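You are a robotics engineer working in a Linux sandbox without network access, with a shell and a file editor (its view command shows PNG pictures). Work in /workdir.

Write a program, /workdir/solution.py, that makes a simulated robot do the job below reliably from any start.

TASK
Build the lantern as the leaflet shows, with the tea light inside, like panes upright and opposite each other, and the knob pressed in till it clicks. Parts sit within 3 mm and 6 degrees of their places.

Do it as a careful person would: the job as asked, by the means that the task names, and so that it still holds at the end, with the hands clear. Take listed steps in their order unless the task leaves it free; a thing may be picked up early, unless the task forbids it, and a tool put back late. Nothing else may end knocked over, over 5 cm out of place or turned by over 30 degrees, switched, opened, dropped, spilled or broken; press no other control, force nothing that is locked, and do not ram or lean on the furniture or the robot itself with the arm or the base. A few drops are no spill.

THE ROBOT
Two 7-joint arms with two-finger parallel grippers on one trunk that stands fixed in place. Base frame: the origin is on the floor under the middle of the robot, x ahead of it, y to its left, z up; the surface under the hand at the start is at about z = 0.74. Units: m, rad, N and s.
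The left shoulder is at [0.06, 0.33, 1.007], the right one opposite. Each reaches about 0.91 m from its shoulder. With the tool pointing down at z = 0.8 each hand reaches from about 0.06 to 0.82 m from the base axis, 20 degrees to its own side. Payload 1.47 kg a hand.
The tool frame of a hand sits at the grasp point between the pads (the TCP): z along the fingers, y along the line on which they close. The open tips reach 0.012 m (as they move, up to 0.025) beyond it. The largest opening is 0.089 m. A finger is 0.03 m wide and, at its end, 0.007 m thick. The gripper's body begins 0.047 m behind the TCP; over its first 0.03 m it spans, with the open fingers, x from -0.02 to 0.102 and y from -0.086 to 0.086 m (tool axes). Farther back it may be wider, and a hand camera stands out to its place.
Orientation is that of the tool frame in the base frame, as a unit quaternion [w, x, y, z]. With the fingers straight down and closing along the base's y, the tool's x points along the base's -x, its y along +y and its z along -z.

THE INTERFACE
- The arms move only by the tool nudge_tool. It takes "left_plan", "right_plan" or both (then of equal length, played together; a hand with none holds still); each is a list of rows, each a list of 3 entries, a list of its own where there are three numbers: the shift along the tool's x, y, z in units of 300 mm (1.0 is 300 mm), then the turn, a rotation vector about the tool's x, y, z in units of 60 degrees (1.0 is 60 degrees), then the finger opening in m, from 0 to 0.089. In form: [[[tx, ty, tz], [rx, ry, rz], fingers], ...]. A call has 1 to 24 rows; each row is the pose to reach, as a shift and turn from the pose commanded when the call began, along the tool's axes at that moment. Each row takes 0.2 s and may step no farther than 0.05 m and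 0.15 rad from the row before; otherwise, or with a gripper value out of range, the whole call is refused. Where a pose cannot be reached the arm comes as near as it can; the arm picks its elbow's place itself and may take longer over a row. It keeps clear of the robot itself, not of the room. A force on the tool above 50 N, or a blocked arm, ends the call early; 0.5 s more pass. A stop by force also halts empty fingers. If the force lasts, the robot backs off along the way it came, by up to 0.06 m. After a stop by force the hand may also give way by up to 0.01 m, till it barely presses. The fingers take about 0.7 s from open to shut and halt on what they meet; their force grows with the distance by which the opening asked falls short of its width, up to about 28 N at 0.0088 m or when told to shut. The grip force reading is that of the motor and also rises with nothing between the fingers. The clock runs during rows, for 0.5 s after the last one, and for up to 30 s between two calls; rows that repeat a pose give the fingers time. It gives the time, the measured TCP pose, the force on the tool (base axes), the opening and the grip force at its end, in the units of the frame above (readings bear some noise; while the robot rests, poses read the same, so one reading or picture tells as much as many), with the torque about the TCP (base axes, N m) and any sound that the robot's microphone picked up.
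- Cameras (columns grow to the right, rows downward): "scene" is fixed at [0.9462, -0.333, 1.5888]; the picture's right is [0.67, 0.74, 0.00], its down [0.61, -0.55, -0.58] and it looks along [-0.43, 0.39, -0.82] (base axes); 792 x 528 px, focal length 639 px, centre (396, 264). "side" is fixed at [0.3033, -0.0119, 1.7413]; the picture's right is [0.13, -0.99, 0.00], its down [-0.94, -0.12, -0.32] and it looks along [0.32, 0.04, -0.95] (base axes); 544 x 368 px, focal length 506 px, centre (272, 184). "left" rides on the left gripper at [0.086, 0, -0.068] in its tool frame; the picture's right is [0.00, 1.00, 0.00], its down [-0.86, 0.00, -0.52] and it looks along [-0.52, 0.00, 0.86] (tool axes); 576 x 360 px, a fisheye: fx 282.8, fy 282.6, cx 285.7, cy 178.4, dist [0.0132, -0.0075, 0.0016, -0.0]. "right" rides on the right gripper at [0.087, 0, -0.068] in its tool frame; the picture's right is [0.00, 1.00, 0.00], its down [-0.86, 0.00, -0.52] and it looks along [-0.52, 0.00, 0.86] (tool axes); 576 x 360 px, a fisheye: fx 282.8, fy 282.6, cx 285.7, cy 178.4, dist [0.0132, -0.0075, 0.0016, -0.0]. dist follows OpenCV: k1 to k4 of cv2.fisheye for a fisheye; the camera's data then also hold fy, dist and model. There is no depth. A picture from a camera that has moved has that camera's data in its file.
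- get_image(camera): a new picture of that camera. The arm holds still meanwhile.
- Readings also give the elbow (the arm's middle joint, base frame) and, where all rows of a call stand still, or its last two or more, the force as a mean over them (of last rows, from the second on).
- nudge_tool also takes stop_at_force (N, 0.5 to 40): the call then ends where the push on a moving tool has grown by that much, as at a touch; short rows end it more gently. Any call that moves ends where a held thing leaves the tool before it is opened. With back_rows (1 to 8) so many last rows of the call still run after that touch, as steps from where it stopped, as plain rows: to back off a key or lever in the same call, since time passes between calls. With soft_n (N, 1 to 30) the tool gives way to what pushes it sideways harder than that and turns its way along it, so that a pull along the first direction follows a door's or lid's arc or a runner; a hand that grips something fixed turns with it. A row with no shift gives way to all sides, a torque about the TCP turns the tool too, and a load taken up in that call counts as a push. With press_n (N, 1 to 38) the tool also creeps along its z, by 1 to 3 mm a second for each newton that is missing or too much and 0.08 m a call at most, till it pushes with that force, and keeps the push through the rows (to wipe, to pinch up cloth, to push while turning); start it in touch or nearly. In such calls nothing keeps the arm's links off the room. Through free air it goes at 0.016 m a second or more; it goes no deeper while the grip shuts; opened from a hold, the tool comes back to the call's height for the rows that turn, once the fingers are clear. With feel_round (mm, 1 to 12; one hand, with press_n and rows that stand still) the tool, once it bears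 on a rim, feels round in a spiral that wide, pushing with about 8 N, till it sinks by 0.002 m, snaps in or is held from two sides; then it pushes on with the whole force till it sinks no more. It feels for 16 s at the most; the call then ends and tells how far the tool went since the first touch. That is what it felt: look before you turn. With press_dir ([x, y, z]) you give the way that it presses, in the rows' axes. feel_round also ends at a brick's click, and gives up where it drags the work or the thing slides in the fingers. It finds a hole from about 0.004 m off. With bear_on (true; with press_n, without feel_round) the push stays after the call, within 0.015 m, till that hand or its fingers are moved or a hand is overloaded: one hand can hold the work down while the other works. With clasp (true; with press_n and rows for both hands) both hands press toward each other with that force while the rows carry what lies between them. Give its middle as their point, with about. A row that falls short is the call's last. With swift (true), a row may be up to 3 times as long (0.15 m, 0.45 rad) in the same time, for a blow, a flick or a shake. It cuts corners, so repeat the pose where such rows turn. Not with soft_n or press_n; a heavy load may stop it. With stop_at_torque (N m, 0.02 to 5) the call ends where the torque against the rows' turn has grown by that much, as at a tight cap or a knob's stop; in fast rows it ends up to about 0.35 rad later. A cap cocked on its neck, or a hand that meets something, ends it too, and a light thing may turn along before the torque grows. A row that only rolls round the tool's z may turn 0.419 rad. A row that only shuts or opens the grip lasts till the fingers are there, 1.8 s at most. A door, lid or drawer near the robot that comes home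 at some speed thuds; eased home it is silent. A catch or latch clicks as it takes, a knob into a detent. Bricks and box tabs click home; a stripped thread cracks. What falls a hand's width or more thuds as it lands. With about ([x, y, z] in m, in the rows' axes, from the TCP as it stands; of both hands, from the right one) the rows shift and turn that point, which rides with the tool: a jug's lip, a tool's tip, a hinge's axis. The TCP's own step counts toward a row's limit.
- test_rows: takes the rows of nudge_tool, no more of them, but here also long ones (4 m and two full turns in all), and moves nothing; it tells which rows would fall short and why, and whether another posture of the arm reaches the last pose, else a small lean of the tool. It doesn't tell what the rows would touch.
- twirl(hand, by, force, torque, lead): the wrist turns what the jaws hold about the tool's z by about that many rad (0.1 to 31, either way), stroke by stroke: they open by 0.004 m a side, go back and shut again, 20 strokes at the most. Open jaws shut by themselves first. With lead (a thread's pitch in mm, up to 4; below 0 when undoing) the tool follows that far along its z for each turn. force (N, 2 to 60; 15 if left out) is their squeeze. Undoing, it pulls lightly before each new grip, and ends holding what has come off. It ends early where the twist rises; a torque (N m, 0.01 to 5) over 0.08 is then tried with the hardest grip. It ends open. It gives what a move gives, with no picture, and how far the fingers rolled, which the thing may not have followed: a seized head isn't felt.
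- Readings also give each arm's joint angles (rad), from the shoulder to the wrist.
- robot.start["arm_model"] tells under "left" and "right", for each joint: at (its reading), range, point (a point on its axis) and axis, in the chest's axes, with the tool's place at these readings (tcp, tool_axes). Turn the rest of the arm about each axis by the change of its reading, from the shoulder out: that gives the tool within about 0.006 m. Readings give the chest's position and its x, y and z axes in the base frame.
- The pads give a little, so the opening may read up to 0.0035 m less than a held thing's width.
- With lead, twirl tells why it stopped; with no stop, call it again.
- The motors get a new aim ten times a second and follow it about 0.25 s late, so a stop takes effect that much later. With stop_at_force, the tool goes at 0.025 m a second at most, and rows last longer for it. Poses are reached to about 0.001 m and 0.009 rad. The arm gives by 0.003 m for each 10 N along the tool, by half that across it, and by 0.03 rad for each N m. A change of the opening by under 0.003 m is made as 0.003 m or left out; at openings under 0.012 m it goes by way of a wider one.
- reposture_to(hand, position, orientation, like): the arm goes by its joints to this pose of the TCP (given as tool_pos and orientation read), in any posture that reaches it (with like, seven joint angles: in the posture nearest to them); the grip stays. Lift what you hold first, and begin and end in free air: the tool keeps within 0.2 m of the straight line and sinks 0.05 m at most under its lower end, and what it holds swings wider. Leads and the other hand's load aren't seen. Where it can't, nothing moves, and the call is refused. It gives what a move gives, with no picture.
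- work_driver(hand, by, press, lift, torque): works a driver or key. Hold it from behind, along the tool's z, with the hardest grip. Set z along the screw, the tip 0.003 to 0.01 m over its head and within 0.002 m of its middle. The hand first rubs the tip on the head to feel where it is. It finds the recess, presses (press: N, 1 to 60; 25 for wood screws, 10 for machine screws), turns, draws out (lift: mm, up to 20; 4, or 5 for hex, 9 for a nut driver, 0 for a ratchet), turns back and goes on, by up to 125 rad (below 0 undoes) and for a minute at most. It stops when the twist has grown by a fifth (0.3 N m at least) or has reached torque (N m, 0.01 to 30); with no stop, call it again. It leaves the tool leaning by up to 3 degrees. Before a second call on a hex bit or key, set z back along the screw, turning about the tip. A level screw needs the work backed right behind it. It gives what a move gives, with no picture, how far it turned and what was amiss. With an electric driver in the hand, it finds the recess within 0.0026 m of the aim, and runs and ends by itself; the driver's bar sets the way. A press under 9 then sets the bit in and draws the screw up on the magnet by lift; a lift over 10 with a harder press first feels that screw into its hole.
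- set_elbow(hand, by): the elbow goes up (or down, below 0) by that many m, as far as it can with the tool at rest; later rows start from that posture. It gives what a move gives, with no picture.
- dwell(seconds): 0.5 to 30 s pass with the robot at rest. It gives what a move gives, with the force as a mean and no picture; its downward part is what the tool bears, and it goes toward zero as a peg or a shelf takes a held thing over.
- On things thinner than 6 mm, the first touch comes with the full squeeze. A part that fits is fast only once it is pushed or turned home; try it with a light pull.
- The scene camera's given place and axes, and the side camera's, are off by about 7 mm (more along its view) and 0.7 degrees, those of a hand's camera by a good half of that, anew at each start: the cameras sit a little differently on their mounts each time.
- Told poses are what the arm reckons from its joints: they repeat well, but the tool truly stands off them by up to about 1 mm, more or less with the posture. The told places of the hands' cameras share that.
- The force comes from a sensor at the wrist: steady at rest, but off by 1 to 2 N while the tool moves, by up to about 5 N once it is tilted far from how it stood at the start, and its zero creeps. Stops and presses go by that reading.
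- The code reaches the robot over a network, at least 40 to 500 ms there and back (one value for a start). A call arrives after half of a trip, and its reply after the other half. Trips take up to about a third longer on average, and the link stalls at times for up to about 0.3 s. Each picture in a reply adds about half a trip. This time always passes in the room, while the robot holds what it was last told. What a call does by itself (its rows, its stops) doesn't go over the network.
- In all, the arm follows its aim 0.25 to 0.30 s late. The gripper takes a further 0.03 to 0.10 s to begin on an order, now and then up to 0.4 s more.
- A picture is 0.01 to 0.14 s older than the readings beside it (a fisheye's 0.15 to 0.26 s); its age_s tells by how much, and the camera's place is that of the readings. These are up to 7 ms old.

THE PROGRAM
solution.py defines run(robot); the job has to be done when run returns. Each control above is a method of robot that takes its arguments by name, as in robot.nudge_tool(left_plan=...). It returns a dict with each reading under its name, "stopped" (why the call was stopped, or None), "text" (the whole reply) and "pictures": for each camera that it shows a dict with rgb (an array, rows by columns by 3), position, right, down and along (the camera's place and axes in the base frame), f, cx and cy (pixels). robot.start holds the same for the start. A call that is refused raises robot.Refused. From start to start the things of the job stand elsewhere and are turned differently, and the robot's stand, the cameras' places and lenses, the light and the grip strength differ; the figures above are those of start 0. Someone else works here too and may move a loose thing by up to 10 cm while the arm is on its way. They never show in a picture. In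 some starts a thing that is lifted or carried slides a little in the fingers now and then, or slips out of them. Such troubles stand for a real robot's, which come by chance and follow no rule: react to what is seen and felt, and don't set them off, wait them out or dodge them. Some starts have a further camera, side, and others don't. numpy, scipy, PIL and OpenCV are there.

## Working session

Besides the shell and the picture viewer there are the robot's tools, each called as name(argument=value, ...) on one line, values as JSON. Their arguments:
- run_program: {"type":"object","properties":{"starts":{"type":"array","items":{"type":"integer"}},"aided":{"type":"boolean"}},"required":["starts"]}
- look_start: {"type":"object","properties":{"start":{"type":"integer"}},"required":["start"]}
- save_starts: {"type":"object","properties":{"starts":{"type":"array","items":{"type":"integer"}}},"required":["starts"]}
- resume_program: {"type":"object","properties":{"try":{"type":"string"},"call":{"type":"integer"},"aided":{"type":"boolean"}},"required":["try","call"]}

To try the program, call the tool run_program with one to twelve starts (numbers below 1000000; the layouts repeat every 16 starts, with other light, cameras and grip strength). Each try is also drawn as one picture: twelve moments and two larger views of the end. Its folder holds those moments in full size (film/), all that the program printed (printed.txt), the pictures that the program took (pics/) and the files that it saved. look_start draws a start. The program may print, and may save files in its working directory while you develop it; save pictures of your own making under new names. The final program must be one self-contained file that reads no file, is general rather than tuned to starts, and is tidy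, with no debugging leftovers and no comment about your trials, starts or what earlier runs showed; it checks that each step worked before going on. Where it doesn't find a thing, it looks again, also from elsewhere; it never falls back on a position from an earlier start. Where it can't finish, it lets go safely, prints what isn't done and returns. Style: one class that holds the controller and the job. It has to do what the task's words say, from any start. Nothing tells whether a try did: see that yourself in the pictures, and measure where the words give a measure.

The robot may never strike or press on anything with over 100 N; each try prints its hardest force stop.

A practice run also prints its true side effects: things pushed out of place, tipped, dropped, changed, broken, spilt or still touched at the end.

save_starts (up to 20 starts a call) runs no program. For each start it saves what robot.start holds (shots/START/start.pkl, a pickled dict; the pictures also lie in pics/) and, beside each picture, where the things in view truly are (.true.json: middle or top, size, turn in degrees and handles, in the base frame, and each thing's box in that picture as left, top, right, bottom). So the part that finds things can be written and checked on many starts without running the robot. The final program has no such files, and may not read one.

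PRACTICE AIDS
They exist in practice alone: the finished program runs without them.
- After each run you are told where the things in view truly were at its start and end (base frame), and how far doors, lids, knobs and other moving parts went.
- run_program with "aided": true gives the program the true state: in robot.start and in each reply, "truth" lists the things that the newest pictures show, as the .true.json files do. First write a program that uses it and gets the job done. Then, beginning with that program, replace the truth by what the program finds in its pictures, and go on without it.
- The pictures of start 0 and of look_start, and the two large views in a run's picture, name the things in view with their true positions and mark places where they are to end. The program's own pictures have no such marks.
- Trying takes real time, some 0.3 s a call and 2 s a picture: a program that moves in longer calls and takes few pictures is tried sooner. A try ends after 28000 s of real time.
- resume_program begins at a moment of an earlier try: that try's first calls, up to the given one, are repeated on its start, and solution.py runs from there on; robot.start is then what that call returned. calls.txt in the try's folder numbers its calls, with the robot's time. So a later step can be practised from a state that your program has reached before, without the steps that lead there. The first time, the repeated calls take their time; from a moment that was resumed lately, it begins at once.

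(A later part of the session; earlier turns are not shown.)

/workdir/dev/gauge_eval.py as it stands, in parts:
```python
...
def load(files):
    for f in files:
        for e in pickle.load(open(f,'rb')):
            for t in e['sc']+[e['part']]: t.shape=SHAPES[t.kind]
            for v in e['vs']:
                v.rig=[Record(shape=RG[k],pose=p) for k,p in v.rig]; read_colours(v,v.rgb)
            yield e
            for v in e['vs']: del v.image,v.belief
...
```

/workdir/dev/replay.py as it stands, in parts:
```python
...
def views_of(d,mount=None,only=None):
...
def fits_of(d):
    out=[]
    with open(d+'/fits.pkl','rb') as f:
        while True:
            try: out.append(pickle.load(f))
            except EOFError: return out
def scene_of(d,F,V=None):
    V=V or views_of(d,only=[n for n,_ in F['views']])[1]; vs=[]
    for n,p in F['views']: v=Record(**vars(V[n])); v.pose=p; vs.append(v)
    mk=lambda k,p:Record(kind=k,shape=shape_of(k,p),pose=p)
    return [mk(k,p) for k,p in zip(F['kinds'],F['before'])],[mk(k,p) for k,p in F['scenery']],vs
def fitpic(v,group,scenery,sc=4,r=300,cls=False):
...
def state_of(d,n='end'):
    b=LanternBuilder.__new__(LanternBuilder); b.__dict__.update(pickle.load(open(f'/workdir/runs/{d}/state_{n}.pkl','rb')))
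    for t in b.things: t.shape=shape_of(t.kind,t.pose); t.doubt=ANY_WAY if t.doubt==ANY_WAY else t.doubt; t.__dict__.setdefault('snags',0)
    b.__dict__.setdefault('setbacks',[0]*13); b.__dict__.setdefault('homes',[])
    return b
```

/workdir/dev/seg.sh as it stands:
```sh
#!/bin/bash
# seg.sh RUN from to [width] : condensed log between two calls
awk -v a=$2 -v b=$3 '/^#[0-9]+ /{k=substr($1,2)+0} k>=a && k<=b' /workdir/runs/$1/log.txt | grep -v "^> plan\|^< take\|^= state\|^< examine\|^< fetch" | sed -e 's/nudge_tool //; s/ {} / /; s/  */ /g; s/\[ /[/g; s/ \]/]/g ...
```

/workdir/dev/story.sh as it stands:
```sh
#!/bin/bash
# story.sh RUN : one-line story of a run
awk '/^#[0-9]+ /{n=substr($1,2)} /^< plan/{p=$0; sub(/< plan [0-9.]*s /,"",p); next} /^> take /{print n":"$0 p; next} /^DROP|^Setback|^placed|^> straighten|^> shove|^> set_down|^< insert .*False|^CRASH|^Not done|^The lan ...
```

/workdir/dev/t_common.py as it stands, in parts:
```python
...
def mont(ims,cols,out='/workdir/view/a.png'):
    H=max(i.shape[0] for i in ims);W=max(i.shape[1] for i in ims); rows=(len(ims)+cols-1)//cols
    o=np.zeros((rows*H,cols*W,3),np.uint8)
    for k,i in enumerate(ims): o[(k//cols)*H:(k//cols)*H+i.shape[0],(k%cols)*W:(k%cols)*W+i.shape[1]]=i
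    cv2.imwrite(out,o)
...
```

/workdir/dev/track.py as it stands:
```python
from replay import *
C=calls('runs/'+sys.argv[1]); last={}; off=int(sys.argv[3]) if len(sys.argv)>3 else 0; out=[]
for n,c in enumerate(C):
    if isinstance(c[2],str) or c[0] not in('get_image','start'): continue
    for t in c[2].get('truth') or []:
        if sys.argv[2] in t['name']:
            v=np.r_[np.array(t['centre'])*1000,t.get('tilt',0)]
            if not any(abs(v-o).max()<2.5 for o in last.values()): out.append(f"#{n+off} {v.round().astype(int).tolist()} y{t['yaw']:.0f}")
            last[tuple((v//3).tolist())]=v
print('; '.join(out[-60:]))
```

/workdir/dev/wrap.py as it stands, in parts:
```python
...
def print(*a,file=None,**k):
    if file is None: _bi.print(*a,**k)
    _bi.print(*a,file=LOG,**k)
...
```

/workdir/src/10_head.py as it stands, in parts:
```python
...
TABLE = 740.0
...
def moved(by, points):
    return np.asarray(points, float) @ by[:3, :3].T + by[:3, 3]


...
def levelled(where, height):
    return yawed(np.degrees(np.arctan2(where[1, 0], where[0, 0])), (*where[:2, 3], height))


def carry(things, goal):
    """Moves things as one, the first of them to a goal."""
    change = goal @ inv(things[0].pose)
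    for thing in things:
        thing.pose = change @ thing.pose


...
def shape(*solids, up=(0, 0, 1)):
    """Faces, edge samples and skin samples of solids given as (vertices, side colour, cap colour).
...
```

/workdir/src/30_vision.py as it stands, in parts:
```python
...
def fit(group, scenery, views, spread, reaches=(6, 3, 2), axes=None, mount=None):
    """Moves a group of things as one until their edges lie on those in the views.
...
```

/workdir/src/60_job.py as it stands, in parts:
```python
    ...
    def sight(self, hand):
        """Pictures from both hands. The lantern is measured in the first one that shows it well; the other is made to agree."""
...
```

```bash
cd /workdir; bash dev/seg.sh 034_start112 418 470 170 | head -90; python dev/track.py 034_start112 "lantern base" 2>&1 | tail -3;  python dev/track.py 034_start112 "grooved post" 2>&1 | tail -3; python dev/track.py 034_start112 "pane" 2>&1 | tail -3
```

```text
#418 R p=[635.4 47.2 852.2] w=12.8 F=[0.5, -0.2, -1.1] 
#419 R p=[639.3 33.5 889.8] w=12.8 F=[0.5, -0.2, -0.9] 
#420 #421  fit base+ v=1 q=0.25 ERR [0.28 -0.27 -1.99] yaw -1.0 tilt 0.0/0
 fit base+ v=1 q=0.12 ERR [-0.83 2.08 1.28] yaw -1.8 tilt 0.1/0
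Setback: the lantern is not where it was seen.
> survey []
#422 R p=[639.2 33.5 889.6] w=20.7 F=[0.3, -0.2, -0.7] 
#423 R p=[642.4 20.3 937.4] w=20.7 F=[0.6, -0.1, -1.1] 
#424 L p=[448.9 475.8 1050.3] w=88.7 F=[0.4, 0.1, -0.3] 
#425 L p=[370.5 540.2 1060.9] w=88.7 F=[0.6, 0.0, -0.4] 
#426 R p=[372.4 -539.2 1057.6] w=20.7 F=[0.5, -0.2, -0.9] 
#427 R p=[371.1 -540.1 1058.6] w=20.7 F=[0.4, -0.3, -0.8] 
#428 L p=[654.3 36.8 1045.4] w=88.7 F=[0.8, 0.3, 0.1] 
#429 #430 L p=[654.8 149.3 951.9] w=88.7 F=[0.6, -0.3, 0.2] 
#431 #432 L p=[554.8 111.9 952.3] w=88.7 F=[0.9, 0.2, 0.3] 
#433 #434 L p=[558.3 19.5 952.2] w=88.7 F=[0.7, 0.5, -0.3] 
#435 L p=[555.5 -25.5 952.2] w=88.7 F=[0.8, 0.5, -0.4] 
#436 #437 L p=[561. -87.5 1008.3] w=88.7 F=[0.5, 0.5, -0.5] 
#438 > find_lantern []
 fit base+ v=5 q=0.30 ERR [0.77 0.3 -0.25] yaw -0.0 tilt 0.1/0
 fit base+ v=5 q=0.30 ERR [0.77 0.3 -0.25] yaw -0.0 tilt 0.1/0
< find_lantern 1.2s 
 fit post v=5 q=0.82 ERR [0.04 0.34 -0.62] yaw 0.4 tilt 7.2/7
 fit green pane v=5 q=0.88 ERR [0.08 -0.34 -0.48] yaw 0.5 tilt 2.3/2
 fit post block v=4 q=0.92 at [711.43 263.24 740.35] moved [-0.28 0.01 -0.03] turned [0.16 0.86 0.06]
 fit pane block v=5 q=0.82 ERR [-0.09 -0.13 1.26] yaw 0.2 tilt 1.0/0
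> take_stock []
< survey 5.4s 
> straighten ['post']
#439 L p=[391.2 529.4 1065.2] w=88.7 F=[0.1, 0.0, 0.0] 
#440 L p=[370. 539.5 1060.2] w=88.7 F=[0.5, 0.0, -0.1] 
#441 R p=[370.3 -540.5 1060.1] w=20.7 F=[0.2, -0.6, -1.2] 
#442 R p=[537.4 -31.7 905.6] w=88.7 F=[0.5, -0.6, -1.0] 
#443 #444 R p=[559.7 -40.9 908.9] w=88.7 F=[0.3, -0.5, -1.1] 
#445  fit post v=2 q=0.63 ERR [0.47 0.91 -1.] yaw -0.0 tilt 7.4/7
#446 R p=[369.8 -539.8 1060.6] w=88.7 F=[0.6, -0.3, -1.1] 
#447 L p=[570.1 -50.3 906.6] w=0.0 F=[0.4, -0.1, -0.1] 
#448 L {saf5} p=[570.1 -50.5 871.3] w=0.0 F=[0.5, -0.1, -0.2] 
#449 L {saf6} p=[565.5 -31.9 871.7] w=0.0 F=[0.1, -2.3, 0.2] 
#450 L p=[566.7 -34.4 911.6] w=0.0 F=[0.3, 0.0, -0.2] 
#451 L p=[371.3 541.4 1057.] w=0.0 F=[0.2, -0.3, 0.0] 
#452 R p=[538.2 -30.5 907.6] w=88.7 F=[0.2, -1.0, -1.0] 
#453 #454 R p=[560.5 -40.5 909.] w=88.7 F=[0.2, -0.9, -1.3] 
#455  fit post v=2 q=0.72 ERR [0.15 0.1 -1.44] yaw 0.9 tilt 3.5/4
#456 R p=[369.2 -539.7 1060.1] w=88.7 F=[0.6, -0.7, -1.3] 
#457 L p=[568. -42.2 905.6] w=0.0 F=[0.1, -0.3, -0.1] 
#458 L {saf5} p=[568.1 -42.7 870.5] w=0.0 F=[0.3, 0.0, -0.2] 
#459 L {saf6} p=[565.6 -31.8 871.1] w=0.0 F=[0.6, -1.9, -0.3] 
#460 L p=[566.2 -34.8 911.7] w=0.0 F=[0.1, -0.2, -0.2] 
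#461 L p=[371.8 541.5 1057.4] w=0.0 F=[0.4, -0.4, -0.4] 
#462 R p=[533. -17.3 906.7] w=88.7 F=[0.4, -1.3, -1.1] 
#463 #464 R p=[551.9 -33.6 909.2] w=88.7 F=[0.2, -0.9, -0.6] 
#465  fit post v=2 q=0.85 ERR [-0.13 0.28 -1.13] yaw 1.9 tilt 2.8/3
Setback: a post does not stand upright.
> survey []
#466 L p=[372.1 541.5 1057.5] w=8.0 F=[0.4, -0.3, -0.3] 
#467 L p=[372. 541.8 1107.5] w=8.0 F=[0.4, -0.2, -0.4] 
#468 L p=[370.8 540. 1059.9] w=8.0 F=[0.0, -0.2, -0.1] 
#469 R p=[370.3 -540. 1059.8] w=88.7 F=[0.6, -0.9, -1.1] 
#470 R p=[575.1 -2.4 1047.] w=88.7 F=[0.7, -0.9, -0.9] 
#0 [594, 35, 747, 0] y102; #519 [588, 41, 747, 0] y96
#0 [716, 367, 808, 0] y87; #0 [714, 315, 808, 0] y177; #0 [711, 263, 808, 0] y87; #0 [709, 211, 808, 0] y177; #82 [626, 86, 855, 0] y-168; #85 [626, 86, 829, 0] y-168; #92 [627, 85, 806, 0] y-168; #111 [645, 3, 856, 0] y102; #114 [644, 3, 829, 0] y102; #123 [644, 3, 806, 0] y102; #144 [544, 68, 855, 0] y-78; #147 [544, 68, 829, 0] y-78; #153 [545, 67, 820, 0] y-78; #159 [544, 67, 806, 0] y-78; #177 [564, -15, 854, 0] y12; #180 [563, -15, 828, 0] y12; #190 [562, -14, 806, 0] y12; #226 [555, -16, 807, 7] y12; #342 [644, 0, 807, 3] y102; #416 [563, -21, 807, 7] y12; #416 [646, -5, 807, 8] y102; #420 [543, 74, 807, 7] y-78; #420 [625, 92, 807, 7] y-168; #453 [561, -17, 807, 4] y11; #453 [542, 78, 808, 9] y-79; #453 [624, 95, 808, 10] y-169; #519 [552, -9, 807, 3] y9; #519 [540, 90, 808, 13] y-84; #519 [635, -4, 807, 7] y96; #527 [549, -6, 807, 3] y5; #527 [540, 96, 807, 16] y-85; #527 [623, 103, 807, 16] y-175; #543 [539, 100, 807, 20] y-85; #543 [632, 2, 807, 1] y95; #543 [623, 107, 807, 20] y-175; #551 [539, 104, 805, 25] y-85; #551 [622, 113, 805, 27] y-175; #568 [528, 143, 756, 98] y99; #568 [620, 155, 756, 98] y-175
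#0 [639, -95, 797, 2] y17; #0 [670, -191, 797, 2] y17; #0 [654, -143, 797, 2] y17; #0 [685, -238, 797, 2] y17; #0 [662, -166, 751, 0] y-73; #207 [603, -6, 958, 0] y11; #210 [603, -6, 934, 0] y11; #218 [603, -6, 877, 0] y12; #222 [603, -6, 826, 0] y12; #226 [602, -6, 806, 0] y12; #257 [585, 76, 959, 0] y12; #260 [585, 76, 933, 0] y12; #265 [586, 76, 878, 0] y12; #269 [586, 76, 826, 0] y12; #273 [586, 76, 806, 0] y13; #290 [554, 26, 958, 0] y102; #293 [554, 26, 933, 0] y102; #299 [553, 26, 877, 1] y102; #303 [554, 27, 826, 0] y102; #307 [553, 26, 806, 0] y102; #333 [637, 43, 960, 0] y103; #336 [637, 43, 931, 1] y104; #342 [637, 44, 878, 1] y104; #345 [637, 44, 923, 1] y104; #363 [639, 44, 911, 0] y104; #416 [604, -13, 806, 8] y11; #416 [636, 43, 826, 0] y105; #420 [583, 83, 806, 7] y12; #420 [635, 48, 809, 2] y103; #453 [602, -10, 806, 5] y10; #453 [552, 29, 806, 0] y101; #453 [583, 86, 805, 10] y12; #511 [367, 536, 1033, 0] y60; #511 [548, 31, 806, 3] y99; #511 [634, 45, 808, 3] y101; #519 [543, 37, 806, 4] y96; #519 [582, 94, 805, 13] y6; #519 [630, 46, 807, 2] y98; #527 [541, 40, 806, 5] y95; #527 [582, 99, 804, 16] y4; #543 [581, 102, 803, 21] y6; #551 [537, 40, 805, 10] y95; #551 [580, 107, 801, 26] y6; #568 [490, 53, 750, 99] y88; #568 [578, 149, 752, 98] y7
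```

```bash
cd /workdir/dev; cat around.py | head -20; cat > fp.py <<'E'
# fp.py RUN kind scale r n n ... : overlay pictures of the fits made at call n
from replay import *
d='/workdir/runs/'+sys.argv[1]; kind=sys.argv[2]; sc=int(sys.argv[3]); r=int(sys.argv[4]); F=fits_of(d); ims=[]
for n in map(int,sys.argv[5:]):
    for f in [f for f in F if f['n']==n and f['kinds'][0]==kind][:2]:
        g,s,vs=scene_of(d,f)
        for t,p in zip(g,f['after']): t.pose=p
        for v in vs:
            im=fitpic(v,g,s,sc,r); cv2.putText(im,f"{v.n} q={f['q']:.2f}",(4,14),0,0.5,(255,255,255),1); ims.append(im)
mont(ims,2)
E
python fp.py 034_start112 base 3 420 337
```

```text
# around.py RUN name n n n ... : crops around a thing's true place, with the class picture
from replay import *
d='/workdir/runs/'+sys.argv[1]; C=calls(d); N=[next(k for k in range(int(n),9999) if C[k][0]=="get_image") for n in sys.argv[3:]]; del C; b,V=views_of(d,state_of(sys.argv[1]).mount,only=N); top=[];bot=[]
for n in N:
    v=V[n]; c=[t for t in v.truth if sys.argv[2] in t['name']][int(os.environ.get('K',0))]; u=project(v,np.array(c['centre'])*1000); r=int(os.environ.get('R',45)); sc=300/(2*r)
    f=lambda im:cv2.resize(cv2.getRectSubPix(im,(2*r,2*r),tuple(map(float,u))),None,fx=sc,fy=sc,interpolation=cv2.INTER_CUBIC)
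    top.append(f((255*(v.rgb[:,:,::-1]/255.)**0.8).astype(np.uint8))); bot.append(f(classpic(v)))
mont(top+bot,len(N))
```

View /workdir/view/a.png

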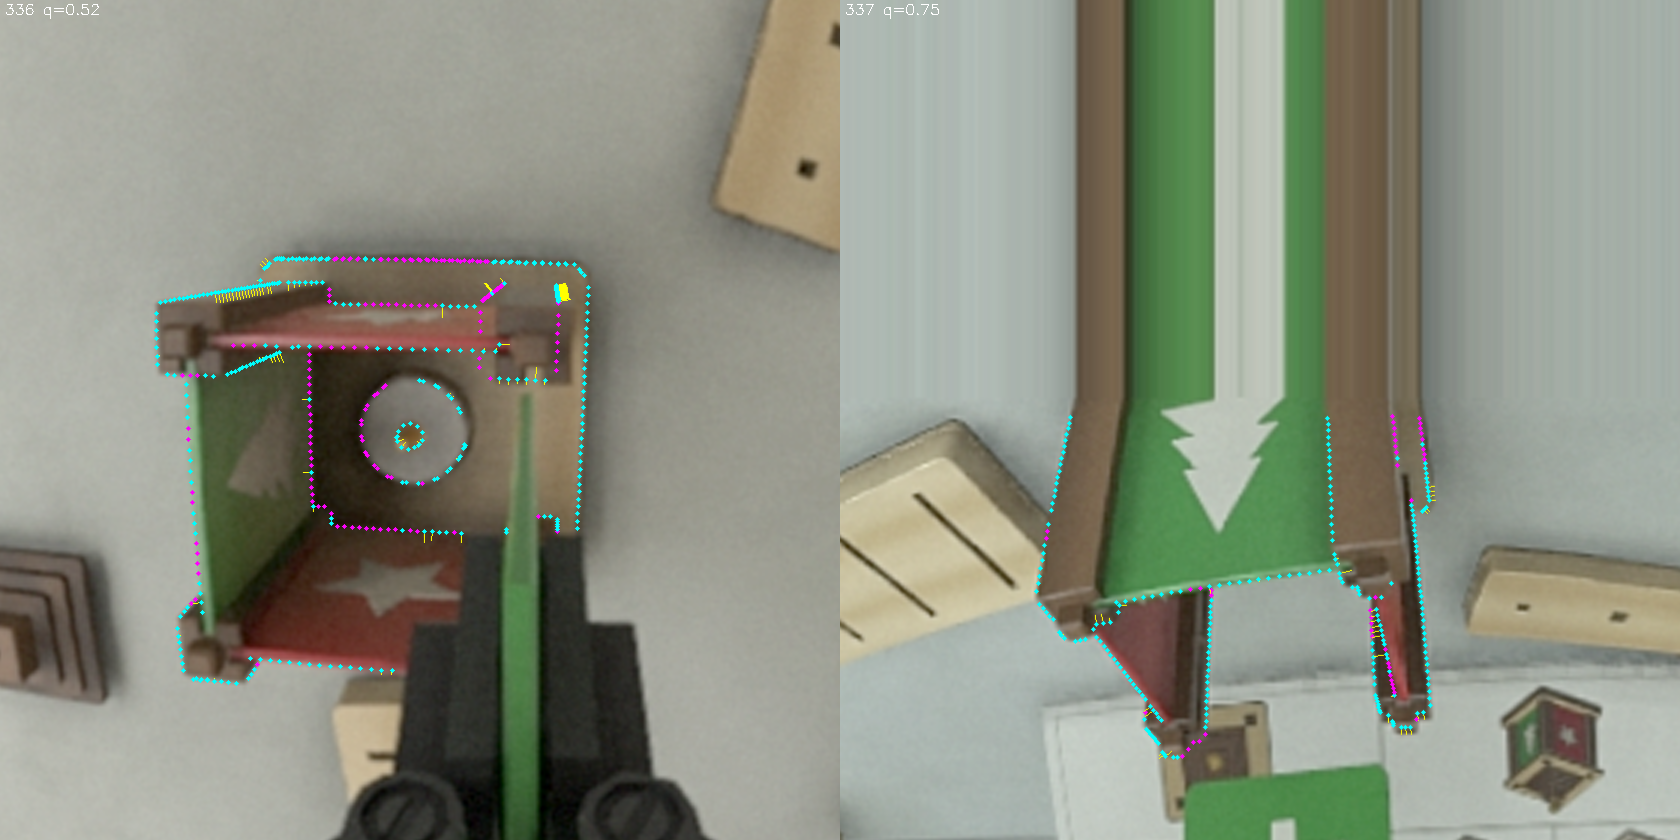

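```bash
cd /workdir; ls runs | cut -c1-3 | sort | uniq -c | tail -14; cat > dev/sights.py <<'E'
import re,glob,sys,numpy as np
rows=[]
for f in sorted(sum([glob.glob(f'/workdir/runs/{p}_*/log.txt') for p in sys.argv[1:]],[])):
    L=open(f).read().split('\n'); n=0; held=''
    for i,l in enumerate(L[:-1]):
        if l.startswith('#'): n=int(l.split()[0][1:])
        if l.startswith('> put'): held=l.split("'")[3]
        if l.startswith('> press_knob'): held='press'
        m=[re.match(r'\s+fit base\+? v=1 q=([\d.]+).*ERR \[([^\]]*)\] yaw (\S+)',x) for x in L[i:i+2]]
        if all(m) and ' pic ' in L[i-1]:
            rows.append((f.split('/')[3],n,held,[float(x[1]) for x in m],[np.array(x[2].split(),float) for x in m]))
print(len(rows))
for lo,hi in ((0,0.2),(0.2,0.3),(0.3,0.4),(0.4,0.47),(0.47,0.55),(0.55,0.62),(0.62,0.7),(0.7,0.8),(0.8,1)):
    R=[r for r in rows if lo<=r[3][0]<hi and r[3][1]>0.55]
    if R:
        a=np.array([np.linalg.norm(r[4][0][:2]) for r in R]); b=np.array([np.linalg.norm(r[4][1][:2]) for r in R])
        from collections import Counter
        print(lo,hi,len(R),'own',np.percentile(a,[50,90,100]).round(1),'side',np.percentile(b,[50,90,100]).round(1),dict(Counter(r[2] for r in R)))
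E
python dev/sights.py 026 027 028 029 030 034
```

```text
      4 021
      8 022
      6 023
      8 024
      4 025
      2 026
      1 027
      4 028
      4 029
      6 030
      1 031
      1 032
      1 033
     12 034
1241
0 0.2 8 own [0.6 2.3 5. ] side [0.5 2.2 2.3] {'red pane': 3, 'green pane': 5}
0.2 0.3 1 own [1.3 1.3 1.3] side [0.8 0.8 0.8] {'roof': 1}
0.3 0.4 2 own [2.  2.8 3. ] side [1.  1.1 1.1] {'post': 1, 'roof': 1}
0.4 0.47 15 own [1.1 2.5 3.1] side [1.6 3.1 3.8] {'frame': 6, 'post': 1, 'green pane': 7, 'knob': 1}
0.47 0.55 39 own [1.2 2.  3.4] side [2.  3.6 3.8] {'green pane': 27, 'frame': 5, 'post': 2, 'knob': 3, 'press': 2}
0.55 0.62 41 own [1.7 3.7 6. ] side [1.5 2.3 2.9] {'red pane': 2, 'knob': 5, 'green pane': 22, 'roof': 4, 'post': 7, 'frame': 1}
0.62 0.7 79 own [1.  2.3 3.9] side [1.6 3.1 4.6] {'roof': 10, 'knob': 7, 'post': 2, 'red pane': 5, 'green pane': 46, 'frame': 9}
0.7 0.8 213 own [1.  2.4 5. ] side [1.8 3.  4.7] {'red pane': 42, 'green pane': 121, 'frame': 12, 'roof': 16, 'press': 2, 'post': 5, 'knob': 12, 'tea light': 3}
0.8 1 780 own [0.9 1.8 6.1] side [1.1 2.5 5.3] {'tea light': 59, 'post': 343, 'red pane': 228, 'green pane': 78, 'frame': 12, 'knob': 48, 'roof': 6, 'press': 6}
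```

```bash
cd /workdir/dev; grep -n -A6 "^def carry\|^def levelled" ../src/10_head.py; cat > t21.py <<'E'
# policies for sight(): which camera places the lantern
from replay import *
out=[]
for d in sorted(sum([glob.glob(f'/workdir/runs/{p}_*') for p in sys.argv[1:]],[])):
    if not os.path.exists(d+'/fits.pkl'): continue
    F=fits_of(d); P=[(a,b) for a,b in zip(F,F[1:]) if a['kinds'][0]=='base'==b['kinds'][0] and len(a['views'])==1==len(b['views']) and a['n']==b['n'] and a['q']<0.72 and max(a['q'],b['q'])>0.42]
    if len(P)>8: P=[P[i] for i in np.linspace(0,len(P)-1,8).astype(int)]
    if not P: continue
    V=views_of(d,only=[f['views'][0][0] for p in P for f in p])[1]
    for a,b in P:
        g,s,(own,)=scene_of(d,a,V); side=scene_of(d,b,V)[2][0]
        T=[t for v in (own,side) for t in v.truth or [] if t['name']=='lantern base']
        if not T: continue
        true=np.array(T[0]['centre'])*1000; th=g+s; base=g[0]; start=base.pose; E={}
        err=lambda:norm((moved(base.pose,base.shape.middle)-true)[:2])
        E['prior']=err()
        first=fit(g,th,[own],(2,2,0.7,0.1,0.1,1.5),(6,3,2),axes=start); E['own']=err(); po=base.pose
        carry(g,base.pose if first>0.55 else start); before=base.pose
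        second=fit(g,th,[side],(3,3,1.5,0.3,0.3,1.5),(8,4,2,2),axes=before); E['side']=err(); ps=base.pose
        leads=second>max(0.55,first+0.1) and first<0.7
        carry(g,levelled(ps,TABLE) if leads else before); E['A']=err(); pa=base.pose
        carry(g,levelled(ps,TABLE)); qz=fit(g,th,[side],(3,3,0.02,0.02,0.02,1.5),(5,3,2),axes=base.pose); E['sidez']=err(); pz=base.pose
        carry(g,levelled(pa,TABLE)); qj=fit(g,th,[own,side],(2,2,0.7,0.1,0.1,1.5),(5,3,2),axes=base.pose); E['joint']=err()
        carry(g,levelled(pa,TABLE)); q2=fit(g,th,[own],(1,1,0.7,0.1,0.1,1),(6,3,2),axes=base.pose); E['own2']=err()
        out.append((d[-12:],a['n'],first,second,leads,E,qj,q2))
pickle.dump(out,open('/tmp/t21.pkl','wb'))
E
time python t21.py 024 026 027 028 029 030 034; cat > /tmp/s.py <<'E'
import pickle,numpy as np
o=pickle.load(open('/tmp/t21.pkl','rb'))
for name,R in (('leads',[r for r in o if r[4]]),('other',[r for r in o if not r[4]])):
    print(name,len(R))
    for k in o[0][5]: print('  ',k,np.percentile([r[5][k] for r in R],[50,75,90,100]).round(1))
for r in o:
    if r[4] and max(r[5]['A'],r[5]['joint'],r[5]['own'])>2.5: print(r[0],r[1],round(r[2],2),round(r[3],2),{k:round(float(v),1) for k,v in r[5].items()})
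E
python /tmp/s.py
```

```text
60:def levelled(where, height):
61-    return yawed(np.degrees(np.arctan2(where[1, 0], where[0, 0])), (*where[:2, 3], height))
62-
63-
64:def carry(things, goal):
65-    """Moves things as one, the first of them to a goal."""
66-    change = goal @ inv(things[0].pose)
67-    for thing in things:
68-        thing.pose = change @ thing.pose
69-
70-
leads 118
   prior [1.1 1.8 2.6 4.2]
   own [1.1 1.7 2.4 5. ]
   side [1.5 2.1 2.9 4.1]
   A [1.5 2.1 2.9 4.1]
   sidez [1.1 1.6 1.9 2.9]
   joint [1.  1.4 2.  3.8]
   own2 [1.1 1.7 2.2 3.4]
other 101
   prior [1.  1.4 2.4 5. ]
   own [1.1 1.5 2.4 5.1]
   side [1.5 2.2 3.  4.7]
   A [1.1 1.5 2.4 5.1]
   sidez [1.1 1.6 2.2 3.8]
   joint [0.9 1.4 1.7 4.5]
   own2 [1.  1.5 2.4 5. ]
/024_start76 384 0.22 0.58 {'prior': 4.2, 'own': 3.2, 'side': 1.5, 'A': 1.5, 'sidez': 0.4, 'joint': 0.5, 'own2': 2.1}
/024_start76 436 0.18 0.55 {'prior': 4.2, 'own': 3.3, 'side': 1.2, 'A': 1.2, 'sidez': 0.4, 'joint': 0.4, 'own2': 2.6}
/024_start76 466 0.19 0.57 {'prior': 4.2, 'own': 3.0, 'side': 1.5, 'A': 1.6, 'sidez': 1.0, 'joint': 0.8, 'own2': 1.5}
/024_start79 404 0.6 0.75 {'prior': 0.6, 'own': 0.6, 'side': 3.2, 'A': 3.2, 'sidez': 1.3, 'joint': 0.5, 'own2': 0.6}
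/028_start91 411 0.61 0.74 {'prior': 0.9, 'own': 3.4, 'side': 1.6, 'A': 1.6, 'sidez': 1.5, 'joint': 2.3, 'own2': 2.6}
/028_start91 489 0.63 0.88 {'prior': 0.7, 'own': 0.9, 'side': 2.5, 'A': 2.6, 'sidez': 1.1, 'joint': 1.1, 'own2': 0.9}
/028_start91 551 0.5 0.85 {'prior': 1.1, 'own': 1.2, 'side': 2.9, 'A': 2.9, 'sidez': 2.9, 'joint': 1.0, 'own2': 1.2}
/029_start85 557 0.0 0.75 {'prior': 0.7, 'own': 5.0, 'side': 2.1, 'A': 2.1, 'sidez': 0.9, 'joint': 1.5, 'own2': 2.1}
/029_start87 147 0.64 0.95 {'prior': 1.0, 'own': 3.2, 'side': 1.0, 'A': 1.0, 'sidez': 0.3, 'joint': 3.6, 'own2': 2.5}
/029_start87 160 0.56 0.95 {'prior': 1.1, 'own': 2.8, 'side': 0.9, 'A': 0.9, 'sidez': 0.3, 'joint': 3.4, 'own2': 2.5}
/029_start87 176 0.56 0.93 {'prior': 0.9, 'own': 3.7, 'side': 1.0, 'A': 1.0, 'sidez': 0.3, 'joint': 3.6, 'own2': 3.3}
/029_start87 206 0.56 0.93 {'prior': 1.0, 'own': 3.3, 'side': 1.0, 'A': 1.0, 'sidez': 0.4, 'joint': 3.8, 'own2': 3.0}
/029_start87 220 0.56 0.94 {'prior': 1.0, 'own': 2.6, 'side': 1.1, 'A': 1.1, 'sidez': 0.4, 'joint': 2.4, 'own2': 2.3}
030_start104 304 0.65 0.85 {'prior': 0.5, 'own': 0.4, 'side': 3.0, 'A': 3.0, 'sidez': 1.7, 'joint': 0.4, 'own2': 0.4}
030_start104 329 0.6 0.83 {'prior': 3.0, 'own': 0.3, 'side': 2.9, 'A': 2.9, 'sidez': 1.7, 'joint': 0.6, 'own2': 0.4}
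030_start104 332 0.63 0.87 {'prior': 2.9, 'own': 0.2, 'side': 3.4, 'A': 3.4, 'sidez': 1.9, 'joint': 0.9, 'own2': 0.2}
034_start103 354 0.68 0.89 {'prior': 1.2, 'own': 1.6, 'side': 2.5, 'A': 2.6, 'sidez': 2.0, 'joint': 0.8, 'own2': 1.6}
034_start112 308 0.69 0.88 {'prior': 1.2, 'own': 1.3, 'side': 3.5, 'A': 3.6, 'sidez': 0.9, 'joint': 1.3, 'own2': 1.3}
034_start112 337 0.51 0.75 {'prior': 3.8, 'own': 0.3, 'side': 3.5, 'A': 3.5, 'sidez': 1.6, 'joint': 1.3, 'own2': 0.3}
034_start112 364 0.52 0.8 {'prior': 3.7, 'own': 0.2, 'side': 3.7, 'A': 3.7, 'sidez': 1.5, 'joint': 1.0, 'own2': 0.3}
034_start112 377 0.49 0.76 {'prior': 0.9, 'own': 0.3, 'side': 3.4, 'A': 3.4, 'sidez': 1.5, 'joint': 1.6, 'own2': 0.5}
034_start112 386 0.51 0.8 {'prior': 3.2, 'own': 0.4, 'side': 3.4, 'A': 3.4, 'sidez': 1.6, 'joint': 1.0, 'own2': 0.5}
034_start112 402 0.53 0.79 {'prior': 3.8, 'own': 0.5, 'side': 3.3, 'A': 3.3, 'sidez': 1.6, 'joint': 0.9, 'own2': 0.6}
/034_start97 361 0.62 0.78 {'prior': 0.8, 'own': 0.6, 'side': 4.0, 'A': 4.0, 'sidez': 2.6, 'joint': 3.6, 'own2': 0.5}
/034_start98 385 0.45 0.7 {'prior': 1.5, 'own': 1.4, 'side': 3.7, 'A': 3.7, 'sidez': 2.7, 'joint': 1.9, 'own2': 1.5}
/034_start99 585 0.65 0.76 {'prior': 3.2, 'own': 1.8, 'side': 4.1, 'A': 4.1, 'sidez': 1.6, 'joint': 1.7, 'own2': 2.1}
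real	3m53.851s
user	5m7.337s
sys	0m3.977s
```

```bash
cd /workdir/dev; python - <<'E'
s=open('t21.py').read()
s=s.replace("        carry(g,levelled(pa,TABLE)); qj=","        if not leads: continue\n        for nm,sg,rc in (('zj1',(0.5,0.5,0.02,0.02,0.02,0.5),(4,2)),('zj2',(0.2,0.2,0.02,0.02,0.02,0.3),(4,2)),('zj3',(1,1,0.02,0.02,0.02,1),(3,2))):\n            carry(g,pz); fit(g,th,[own,side],sg,rc,axes=pz); E[nm]=err()\n        carry(g,levelled(pa,TABLE)); qj=")
s=s.replace("a['q']<0.72 and","a['q']<0.7 and b['q']>max(0.55,a['q']+0.1) and")
open('t21.py','w').write(s)
E
time python t21.py 024 026 027 028 029 030 034; sed -i "s/,('other',\[r for r in o if not r\[4\]\]))/,)/" /tmp/s.py; python /tmp/s.py | cut -c1-200
```

```text
leads 145
   prior [1.2 2.  3.  4.2]
   own [1.1 1.8 2.9 7.4]
   side [1.4 2.1 2.5 4.1]
   A [1.4 2.1 2.6 4.1]
   sidez [1.1 1.6 1.9 2.9]
   zj1 [0.9 1.3 1.6 2.6]
   zj2 [0.9 1.4 1.7 2.6]
   zj3 [0.9 1.3 1.7 2.4]
   joint [1.  1.3 1.9 3.6]
   own2 [1.1 1.7 2.3 3.4]
/024_start76 374 0.26 0.58 {'prior': 4.2, 'own': 4.7, 'side': 1.3, 'A': 1.3, 'sidez': 0.4, 'zj1': 0.4, 'zj2': 0.4, 'zj3': 0.4, 'joint': 0.4, 'own2': 1.4}
/024_start76 409 0.17 0.56 {'prior': 4.2, 'own': 3.1, 'side': 1.5, 'A': 1.6, 'sidez': 0.3, 'zj1': 0.3, 'zj2': 0.3, 'zj3': 0.3, 'joint': 0.6, 'own2': 3.2}
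/024_start76 423 0.12 0.55 {'prior': 4.2, 'own': 3.0, 'side': 1.4, 'A': 1.4, 'sidez': 0.3, 'zj1': 0.3, 'zj2': 0.3, 'zj3': 0.3, 'joint': 0.5, 'own2': 3.2}
/024_start76 444 0.19 0.56 {'prior': 4.2, 'own': 7.4, 'side': 1.3, 'A': 1.3, 'sidez': 1.7, 'zj1': 1.6, 'zj2': 1.7, 'zj3': 1.6, 'joint': 1.4, 'own2': 2.2}
/024_start76 466 0.19 0.57 {'prior': 4.2, 'own': 3.0, 'side': 1.5, 'A': 1.6, 'sidez': 1.0, 'zj1': 1.0, 'zj2': 1.0, 'zj3': 1.0, 'joint': 0.8, 'own2': 1.5}
/024_start79 404 0.6 0.75 {'prior': 0.6, 'own': 0.6, 'side': 3.2, 'A': 3.2, 'sidez': 1.3, 'zj1': 0.0, 'zj2': 0.5, 'zj3': 0.2, 'joint': 0.5, 'own2': 0.6}
/028_start91 411 0.61 0.74 {'prior': 0.9, 'own': 3.4, 'side': 1.6, 'A': 1.6, 'sidez': 1.5, 'zj1': 1.4, 'zj2': 1.5, 'zj3': 1.3, 'joint': 2.3, 'own2': 2.6}
/028_start91 414 0.6 0.75 {'prior': 1.6, 'own': 6.0, 'side': 0.6, 'A': 0.6, 'sidez': 1.4, 'zj1': 1.6, 'zj2': 1.6, 'zj3': 1.6, 'joint': 1.0, 'own2': 1.2}
/028_start91 489 0.63 0.88 {'prior': 0.7, 'own': 0.9, 'side': 2.5, 'A': 2.6, 'sidez': 1.1, 'zj1': 0.9, 'zj2': 1.0, 'zj3': 0.9, 'joint': 1.1, 'own2': 0.9}
/028_start91 551 0.5 0.85 {'prior': 1.1, 'own': 1.2, 'side': 2.9, 'A': 2.9, 'sidez': 2.9, 'zj1': 2.1, 'zj2': 2.6, 'zj3': 2.2, 'joint': 1.0, 'own2': 1.2}
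/029_start85 557 0.0 0.75 {'prior': 0.7, 'own': 5.0, 'side': 2.1, 'A': 2.1, 'sidez': 0.9, 'zj1': 0.9, 'zj2': 0.9, 'zj3': 0.9, 'joint': 1.5, 'own2': 2.1}
/029_start87 147 0.64 0.95 {'prior': 1.0, 'own': 3.2, 'side': 1.0, 'A': 1.0, 'sidez': 0.3, 'zj1': 0.4, 'zj2': 0.4, 'zj3': 0.5, 'joint': 3.6, 'own2': 2.5}
/029_start87 160 0.56 0.95 {'prior': 1.1, 'own': 2.8, 'side': 0.9, 'A': 0.9, 'sidez': 0.3, 'zj1': 0.3, 'zj2': 0.3, 'zj3': 0.3, 'joint': 3.4, 'own2': 2.5}
/029_start87 176 0.56 0.93 {'prior': 0.9, 'own': 3.7, 'side': 1.0, 'A': 1.0, 'sidez': 0.3, 'zj1': 0.3, 'zj2': 0.3, 'zj3': 0.3, 'joint': 3.6, 'own2': 3.3}
/029_start87 196 0.56 0.94 {'prior': 0.8, 'own': 3.5, 'side': 1.0, 'A': 1.0, 'sidez': 0.3, 'zj1': 0.3, 'zj2': 0.3, 'zj3': 0.3, 'joint': 0.9, 'own2': 2.7}
/029_start87 213 0.56 0.95 {'prior': 1.0, 'own': 3.9, 'side': 1.0, 'A': 1.0, 'sidez': 0.4, 'zj1': 0.3, 'zj2': 0.4, 'zj3': 0.4, 'joint': 1.6, 'own2': 3.1}
/029_start87 226 0.5 0.93 {'prior': 1.1, 'own': 3.3, 'side': 1.1, 'A': 1.1, 'sidez': 0.4, 'zj1': 0.3, 'zj2': 0.4, 'zj3': 0.4, 'joint': 0.5, 'own2': 2.9}
030_start104 304 0.65 0.85 {'prior': 0.5, 'own': 0.4, 'side': 3.0, 'A': 3.0, 'sidez': 1.7, 'zj1': 0.3, 'zj2': 0.5, 'zj3': 0.3, 'joint': 0.4, 'own2': 0.4}
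030_start104 329 0.6 0.83 {'prior': 3.0, 'own': 0.3, 'side': 2.9, 'A': 2.9, 'sidez': 1.7, 'zj1': 0.7, 'zj2': 1.1, 'zj3': 0.6, 'joint': 0.6, 'own2': 0.4}
030_start104 332 0.63 0.87 {'prior': 2.9, 'own': 0.2, 'side': 3.4, 'A': 3.4, 'sidez': 1.9, 'zj1': 0.9, 'zj2': 1.3, 'zj3': 0.9, 'joint': 0.9, 'own2': 0.2}
030_start105 477 0.6 0.76 {'prior': 1.9, 'own': 3.5, 'side': 2.2, 'A': 2.2, 'sidez': 2.4, 'zj1': 2.6, 'zj2': 2.5, 'zj3': 2.4, 'joint': 2.5, 'own2': 2.9}
034_start103 354 0.68 0.89 {'prior': 1.2, 'own': 1.6, 'side': 2.5, 'A': 2.6, 'sidez': 2.0, 'zj1': 1.3, 'zj2': 1.7, 'zj3': 1.7, 'joint': 0.8, 'own2': 1.6}
034_start112 308 0.69 0.88 {'prior': 1.2, 'own': 1.3, 'side': 3.5, 'A': 3.6, 'sidez': 0.9, 'zj1': 1.1, 'zj2': 1.1, 'zj3': 1.2, 'joint': 1.3, 'own2': 1.3}
034_start112 337 0.51 0.75 {'prior': 3.8, 'own': 0.3, 'side': 3.5, 'A': 3.5, 'sidez': 1.6, 'zj1': 1.0, 'zj2': 1.3, 'zj3': 0.9, 'joint': 1.3, 'own2': 0.3}
034_start112 346 0.49 0.72 {'prior': 0.6, 'own': 0.3, 'side': 3.1, 'A': 3.0, 'sidez': 1.5, 'zj1': 1.1, 'zj2': 1.3, 'zj3': 1.1, 'joint': 1.3, 'own2': 0.4}
034_start112 364 0.52 0.8 {'prior': 3.7, 'own': 0.2, 'side': 3.7, 'A': 3.7, 'sidez': 1.5, 'zj1': 1.0, 'zj2': 1.3, 'zj3': 1.0, 'joint': 1.0, 'own2': 0.3}
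034_start112 374 0.43 0.75 {'prior': 3.6, 'own': 3.2, 'side': 0.8, 'A': 0.9, 'sidez': 1.1, 'zj1': 1.0, 'zj2': 1.0, 'zj3': 0.9, 'joint': 1.3, 'own2': 1.3}
034_start112 386 0.51 0.8 {'prior': 3.2, 'own': 0.4, 'side': 3.4, 'A': 3.4, 'sidez': 1.6, 'zj1': 1.1, 'zj2': 1.3, 'zj3': 1.1, 'joint': 1.0, 'own2': 0.5}
034_start112 398 0.51 0.77 {'prior': 2.4, 'own': 0.6, 'side': 3.8, 'A': 3.8, 'sidez': 1.7, 'zj1': 1.5, 'zj2': 1.6, 'zj3': 1.4, 'joint': 1.8, 'own2': 0.6}
/034_start97 361 0.62 0.78 {'prior': 0.8, 'own': 0.6, 'side': 4.0, 'A': 4.0, 'sidez': 2.6, 'zj1': 1.5, 'zj2': 2.4, 'zj3': 2.4, 'joint': 3.6, 'own2': 0.5}
/034_start98 385 0.45 0.7 {'prior': 1.5, 'own': 1.4, 'side': 3.7, 'A': 3.7, 'sidez': 2.7, 'zj1': 1.8, 'zj2': 2.0, 'zj3': 1.8, 'joint': 1.9, 'own2': 1.5}
/034_start99 585 0.65 0.76 {'prior': 3.2, 'own': 1.8, 'side': 4.1, 'A': 4.1, 'sidez': 1.6, 'zj1': 2.0, 'zj2': 1.9, 'zj3': 2.1, 'joint': 1.7, 'own2': 2.1}
real	3m28.396s
user	4m31.608s
sys	0m2.848s
```

```bash
cd /workdir; for r in 111 108 99 120; do echo == $r; bash dev/story.sh 034_start$r; done; grep -n "above 50\|force" runs/034_start108/log.txt | grep -v stop_at_force | cut -c1-300 | head -5; grep -n "above 50\|force" runs/034_start99/log.txt | grep -v stop_at_force | cut -c1-300 | head -5
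```

```text
== 111
50:base(L0,46.5,0,0,0,0); 57:set_down [left]; 70:tea light(R1,38,15,0,0,0); 91:OK; 96:post(L2,18,0,0,1,0); 120:OK; 128:post(L1,18,0,0,0,0); 150:OK; 156:post(L3,18,0,0,0,0); 177:OK; 182:post(L4,18,0,0,1,0); 203:OK; 208:red pane(L29,3,180,22,2,0); 238:OK; 244:red pane(R33,3,180,22,10,10); 273:OK; 278:green pane(R26,3,180,22,2,0); 307:OK; 313:green pane(R24,3,180,22,1,0); 341:OK; 348:frame(L1,32,90,0,0,0); 361:straighten [post]; 364:frame slipped.; 447:Setback: no frame is to be seen. x9; 1115:Not done: frame,roof,knob,click of the knob.
== 108
52:tea light(R2,38,330,0,0,0); 70:OK; 75:post(L1,18,0,0,0,0); 101:OK; 109:post(L1,18,0,0,0,0); 136:OK; 142:post(L3,18,0,0,0,0); 163:OK; 168:post(L1,18,0,0,0,0); 205:OK; 210:red pane(R24,3,0,22,2,0); 237:OK; 244:red pane(R25,3,0,22,2,0); 275:OK; 275:straighten [post]; 299:green pane(R23,3,180,22,1,0); 327:OK; 332:green pane(R23,3,180,22,0,0); 358:OK; 363:frame(L1,32,270,0,0,0); 382:OK; 387:roof(R1,26,0,0,0,0); 404:OK; 409:knob(R54,18,60,0,1,80); 441:OK; 462:The lantern is built.
== 99
50:tea light(L1,38,330,0,0,0); 72:OK; 80:post(L1,18,0,0,0,0); 102:OK; 108:post(L1,18,0,0,0,0); 116:post slipped.; 145:shove [post]; 155:post NOGRASP.; 178:post(L67,18,0,0,0,90); 199:OK; 205:post(L3,18,0,0,0,0); 229:OK; 235:post(L4,18,0,0,0,0); 256:OK; 262:red pane(R24,3,180,22,1,0); 292:OK; 298:red pane(L31,3,180,22,10,10); 329:OK; 334:green pane(R24,3,0,22,1,0); 360:OK; 366:green pane(R24,3,0,22,1,0); 396:OK; 401:frame(L2,32,0,0,0,0); 409:frame slipped.; 451:OK; 459:green pane(R27,3,0,0,1,1); 467:set_down [right]; 490:OK; 499:green pane NOTSEEN.; 520:green pane(R96,3,0,46,10,80); 541:miss x10; 631:green pane does not go in.; 646:set_down [right]; 680:green pane(R94,3,180,46,10,80); 700:miss x4; 764:OK; 769:frame(L5,32,0,0,9,0); 788:OK;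 793:roof(R1,26,0,0,0,0); 818:OK; 824:knob(L55,18,210,0,1,80); 859:OK; 883:The lantern is built.
== 120
52:tea light(L0,38,345,0,0,0); 72:OK; 81:post(L1,18,0,0,0,0); 104:OK; 112:post(L1,18,0,0,0,0); 138:OK; 144:post(L3,18,0,0,0,0); 164:OK; 169:post(L2,18,0,0,0,0); 191:OK; 197:red pane(R23,3,180,22,1,0); 219:miss x6; 303:OK; 309:red pane(R23,3,180,22,1,0); 336:OK; 342:green pane(R25,3,180,22,1,0); 373:OK; 380:green pane(R25,3,180,22,2,0); 399:miss x3; 433:OK; 439:frame(L1,32,0,0,0,0); 460:straighten [post] x2; 489:OK; 494:roof(R1,26,90,0,0,0); 513:OK; 519:knob(L124,30,0,0,0,0); 527:set_down [left]; 544:knob(L55,18,60,0,1,80); 583:OK; 607:The lantern is built.
1183:#453 t=1080.1 nudge_tool right n=6 {'press_n': 27.3, 'press_dir': [0.0013528282159772388, 0.011291996258455773, 0.9999353282469406]} p=[461.  -64.4 948.6] w=0.0 F=[-0.9, 0.5, 1.4] stopped in row 2 (right hand): the force on the tool passed its limit at 50 N (the reading ['heard: snap', 'stops s
2496:#870 t=2124.0 nudge_tool left n=6 {'press_n': 26.6, 'press_dir': [-0.014256703711894522, -0.007735172266167777, 0.9998684481016915]} p=[481.1 -46.7 948.3] w=0.0 F=[-0.3, 0.1, 0.7] stopped in row 3 (left hand): the force on the tool passed its limit at 50 N (the readings ['heard: snap', 'stops s
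```

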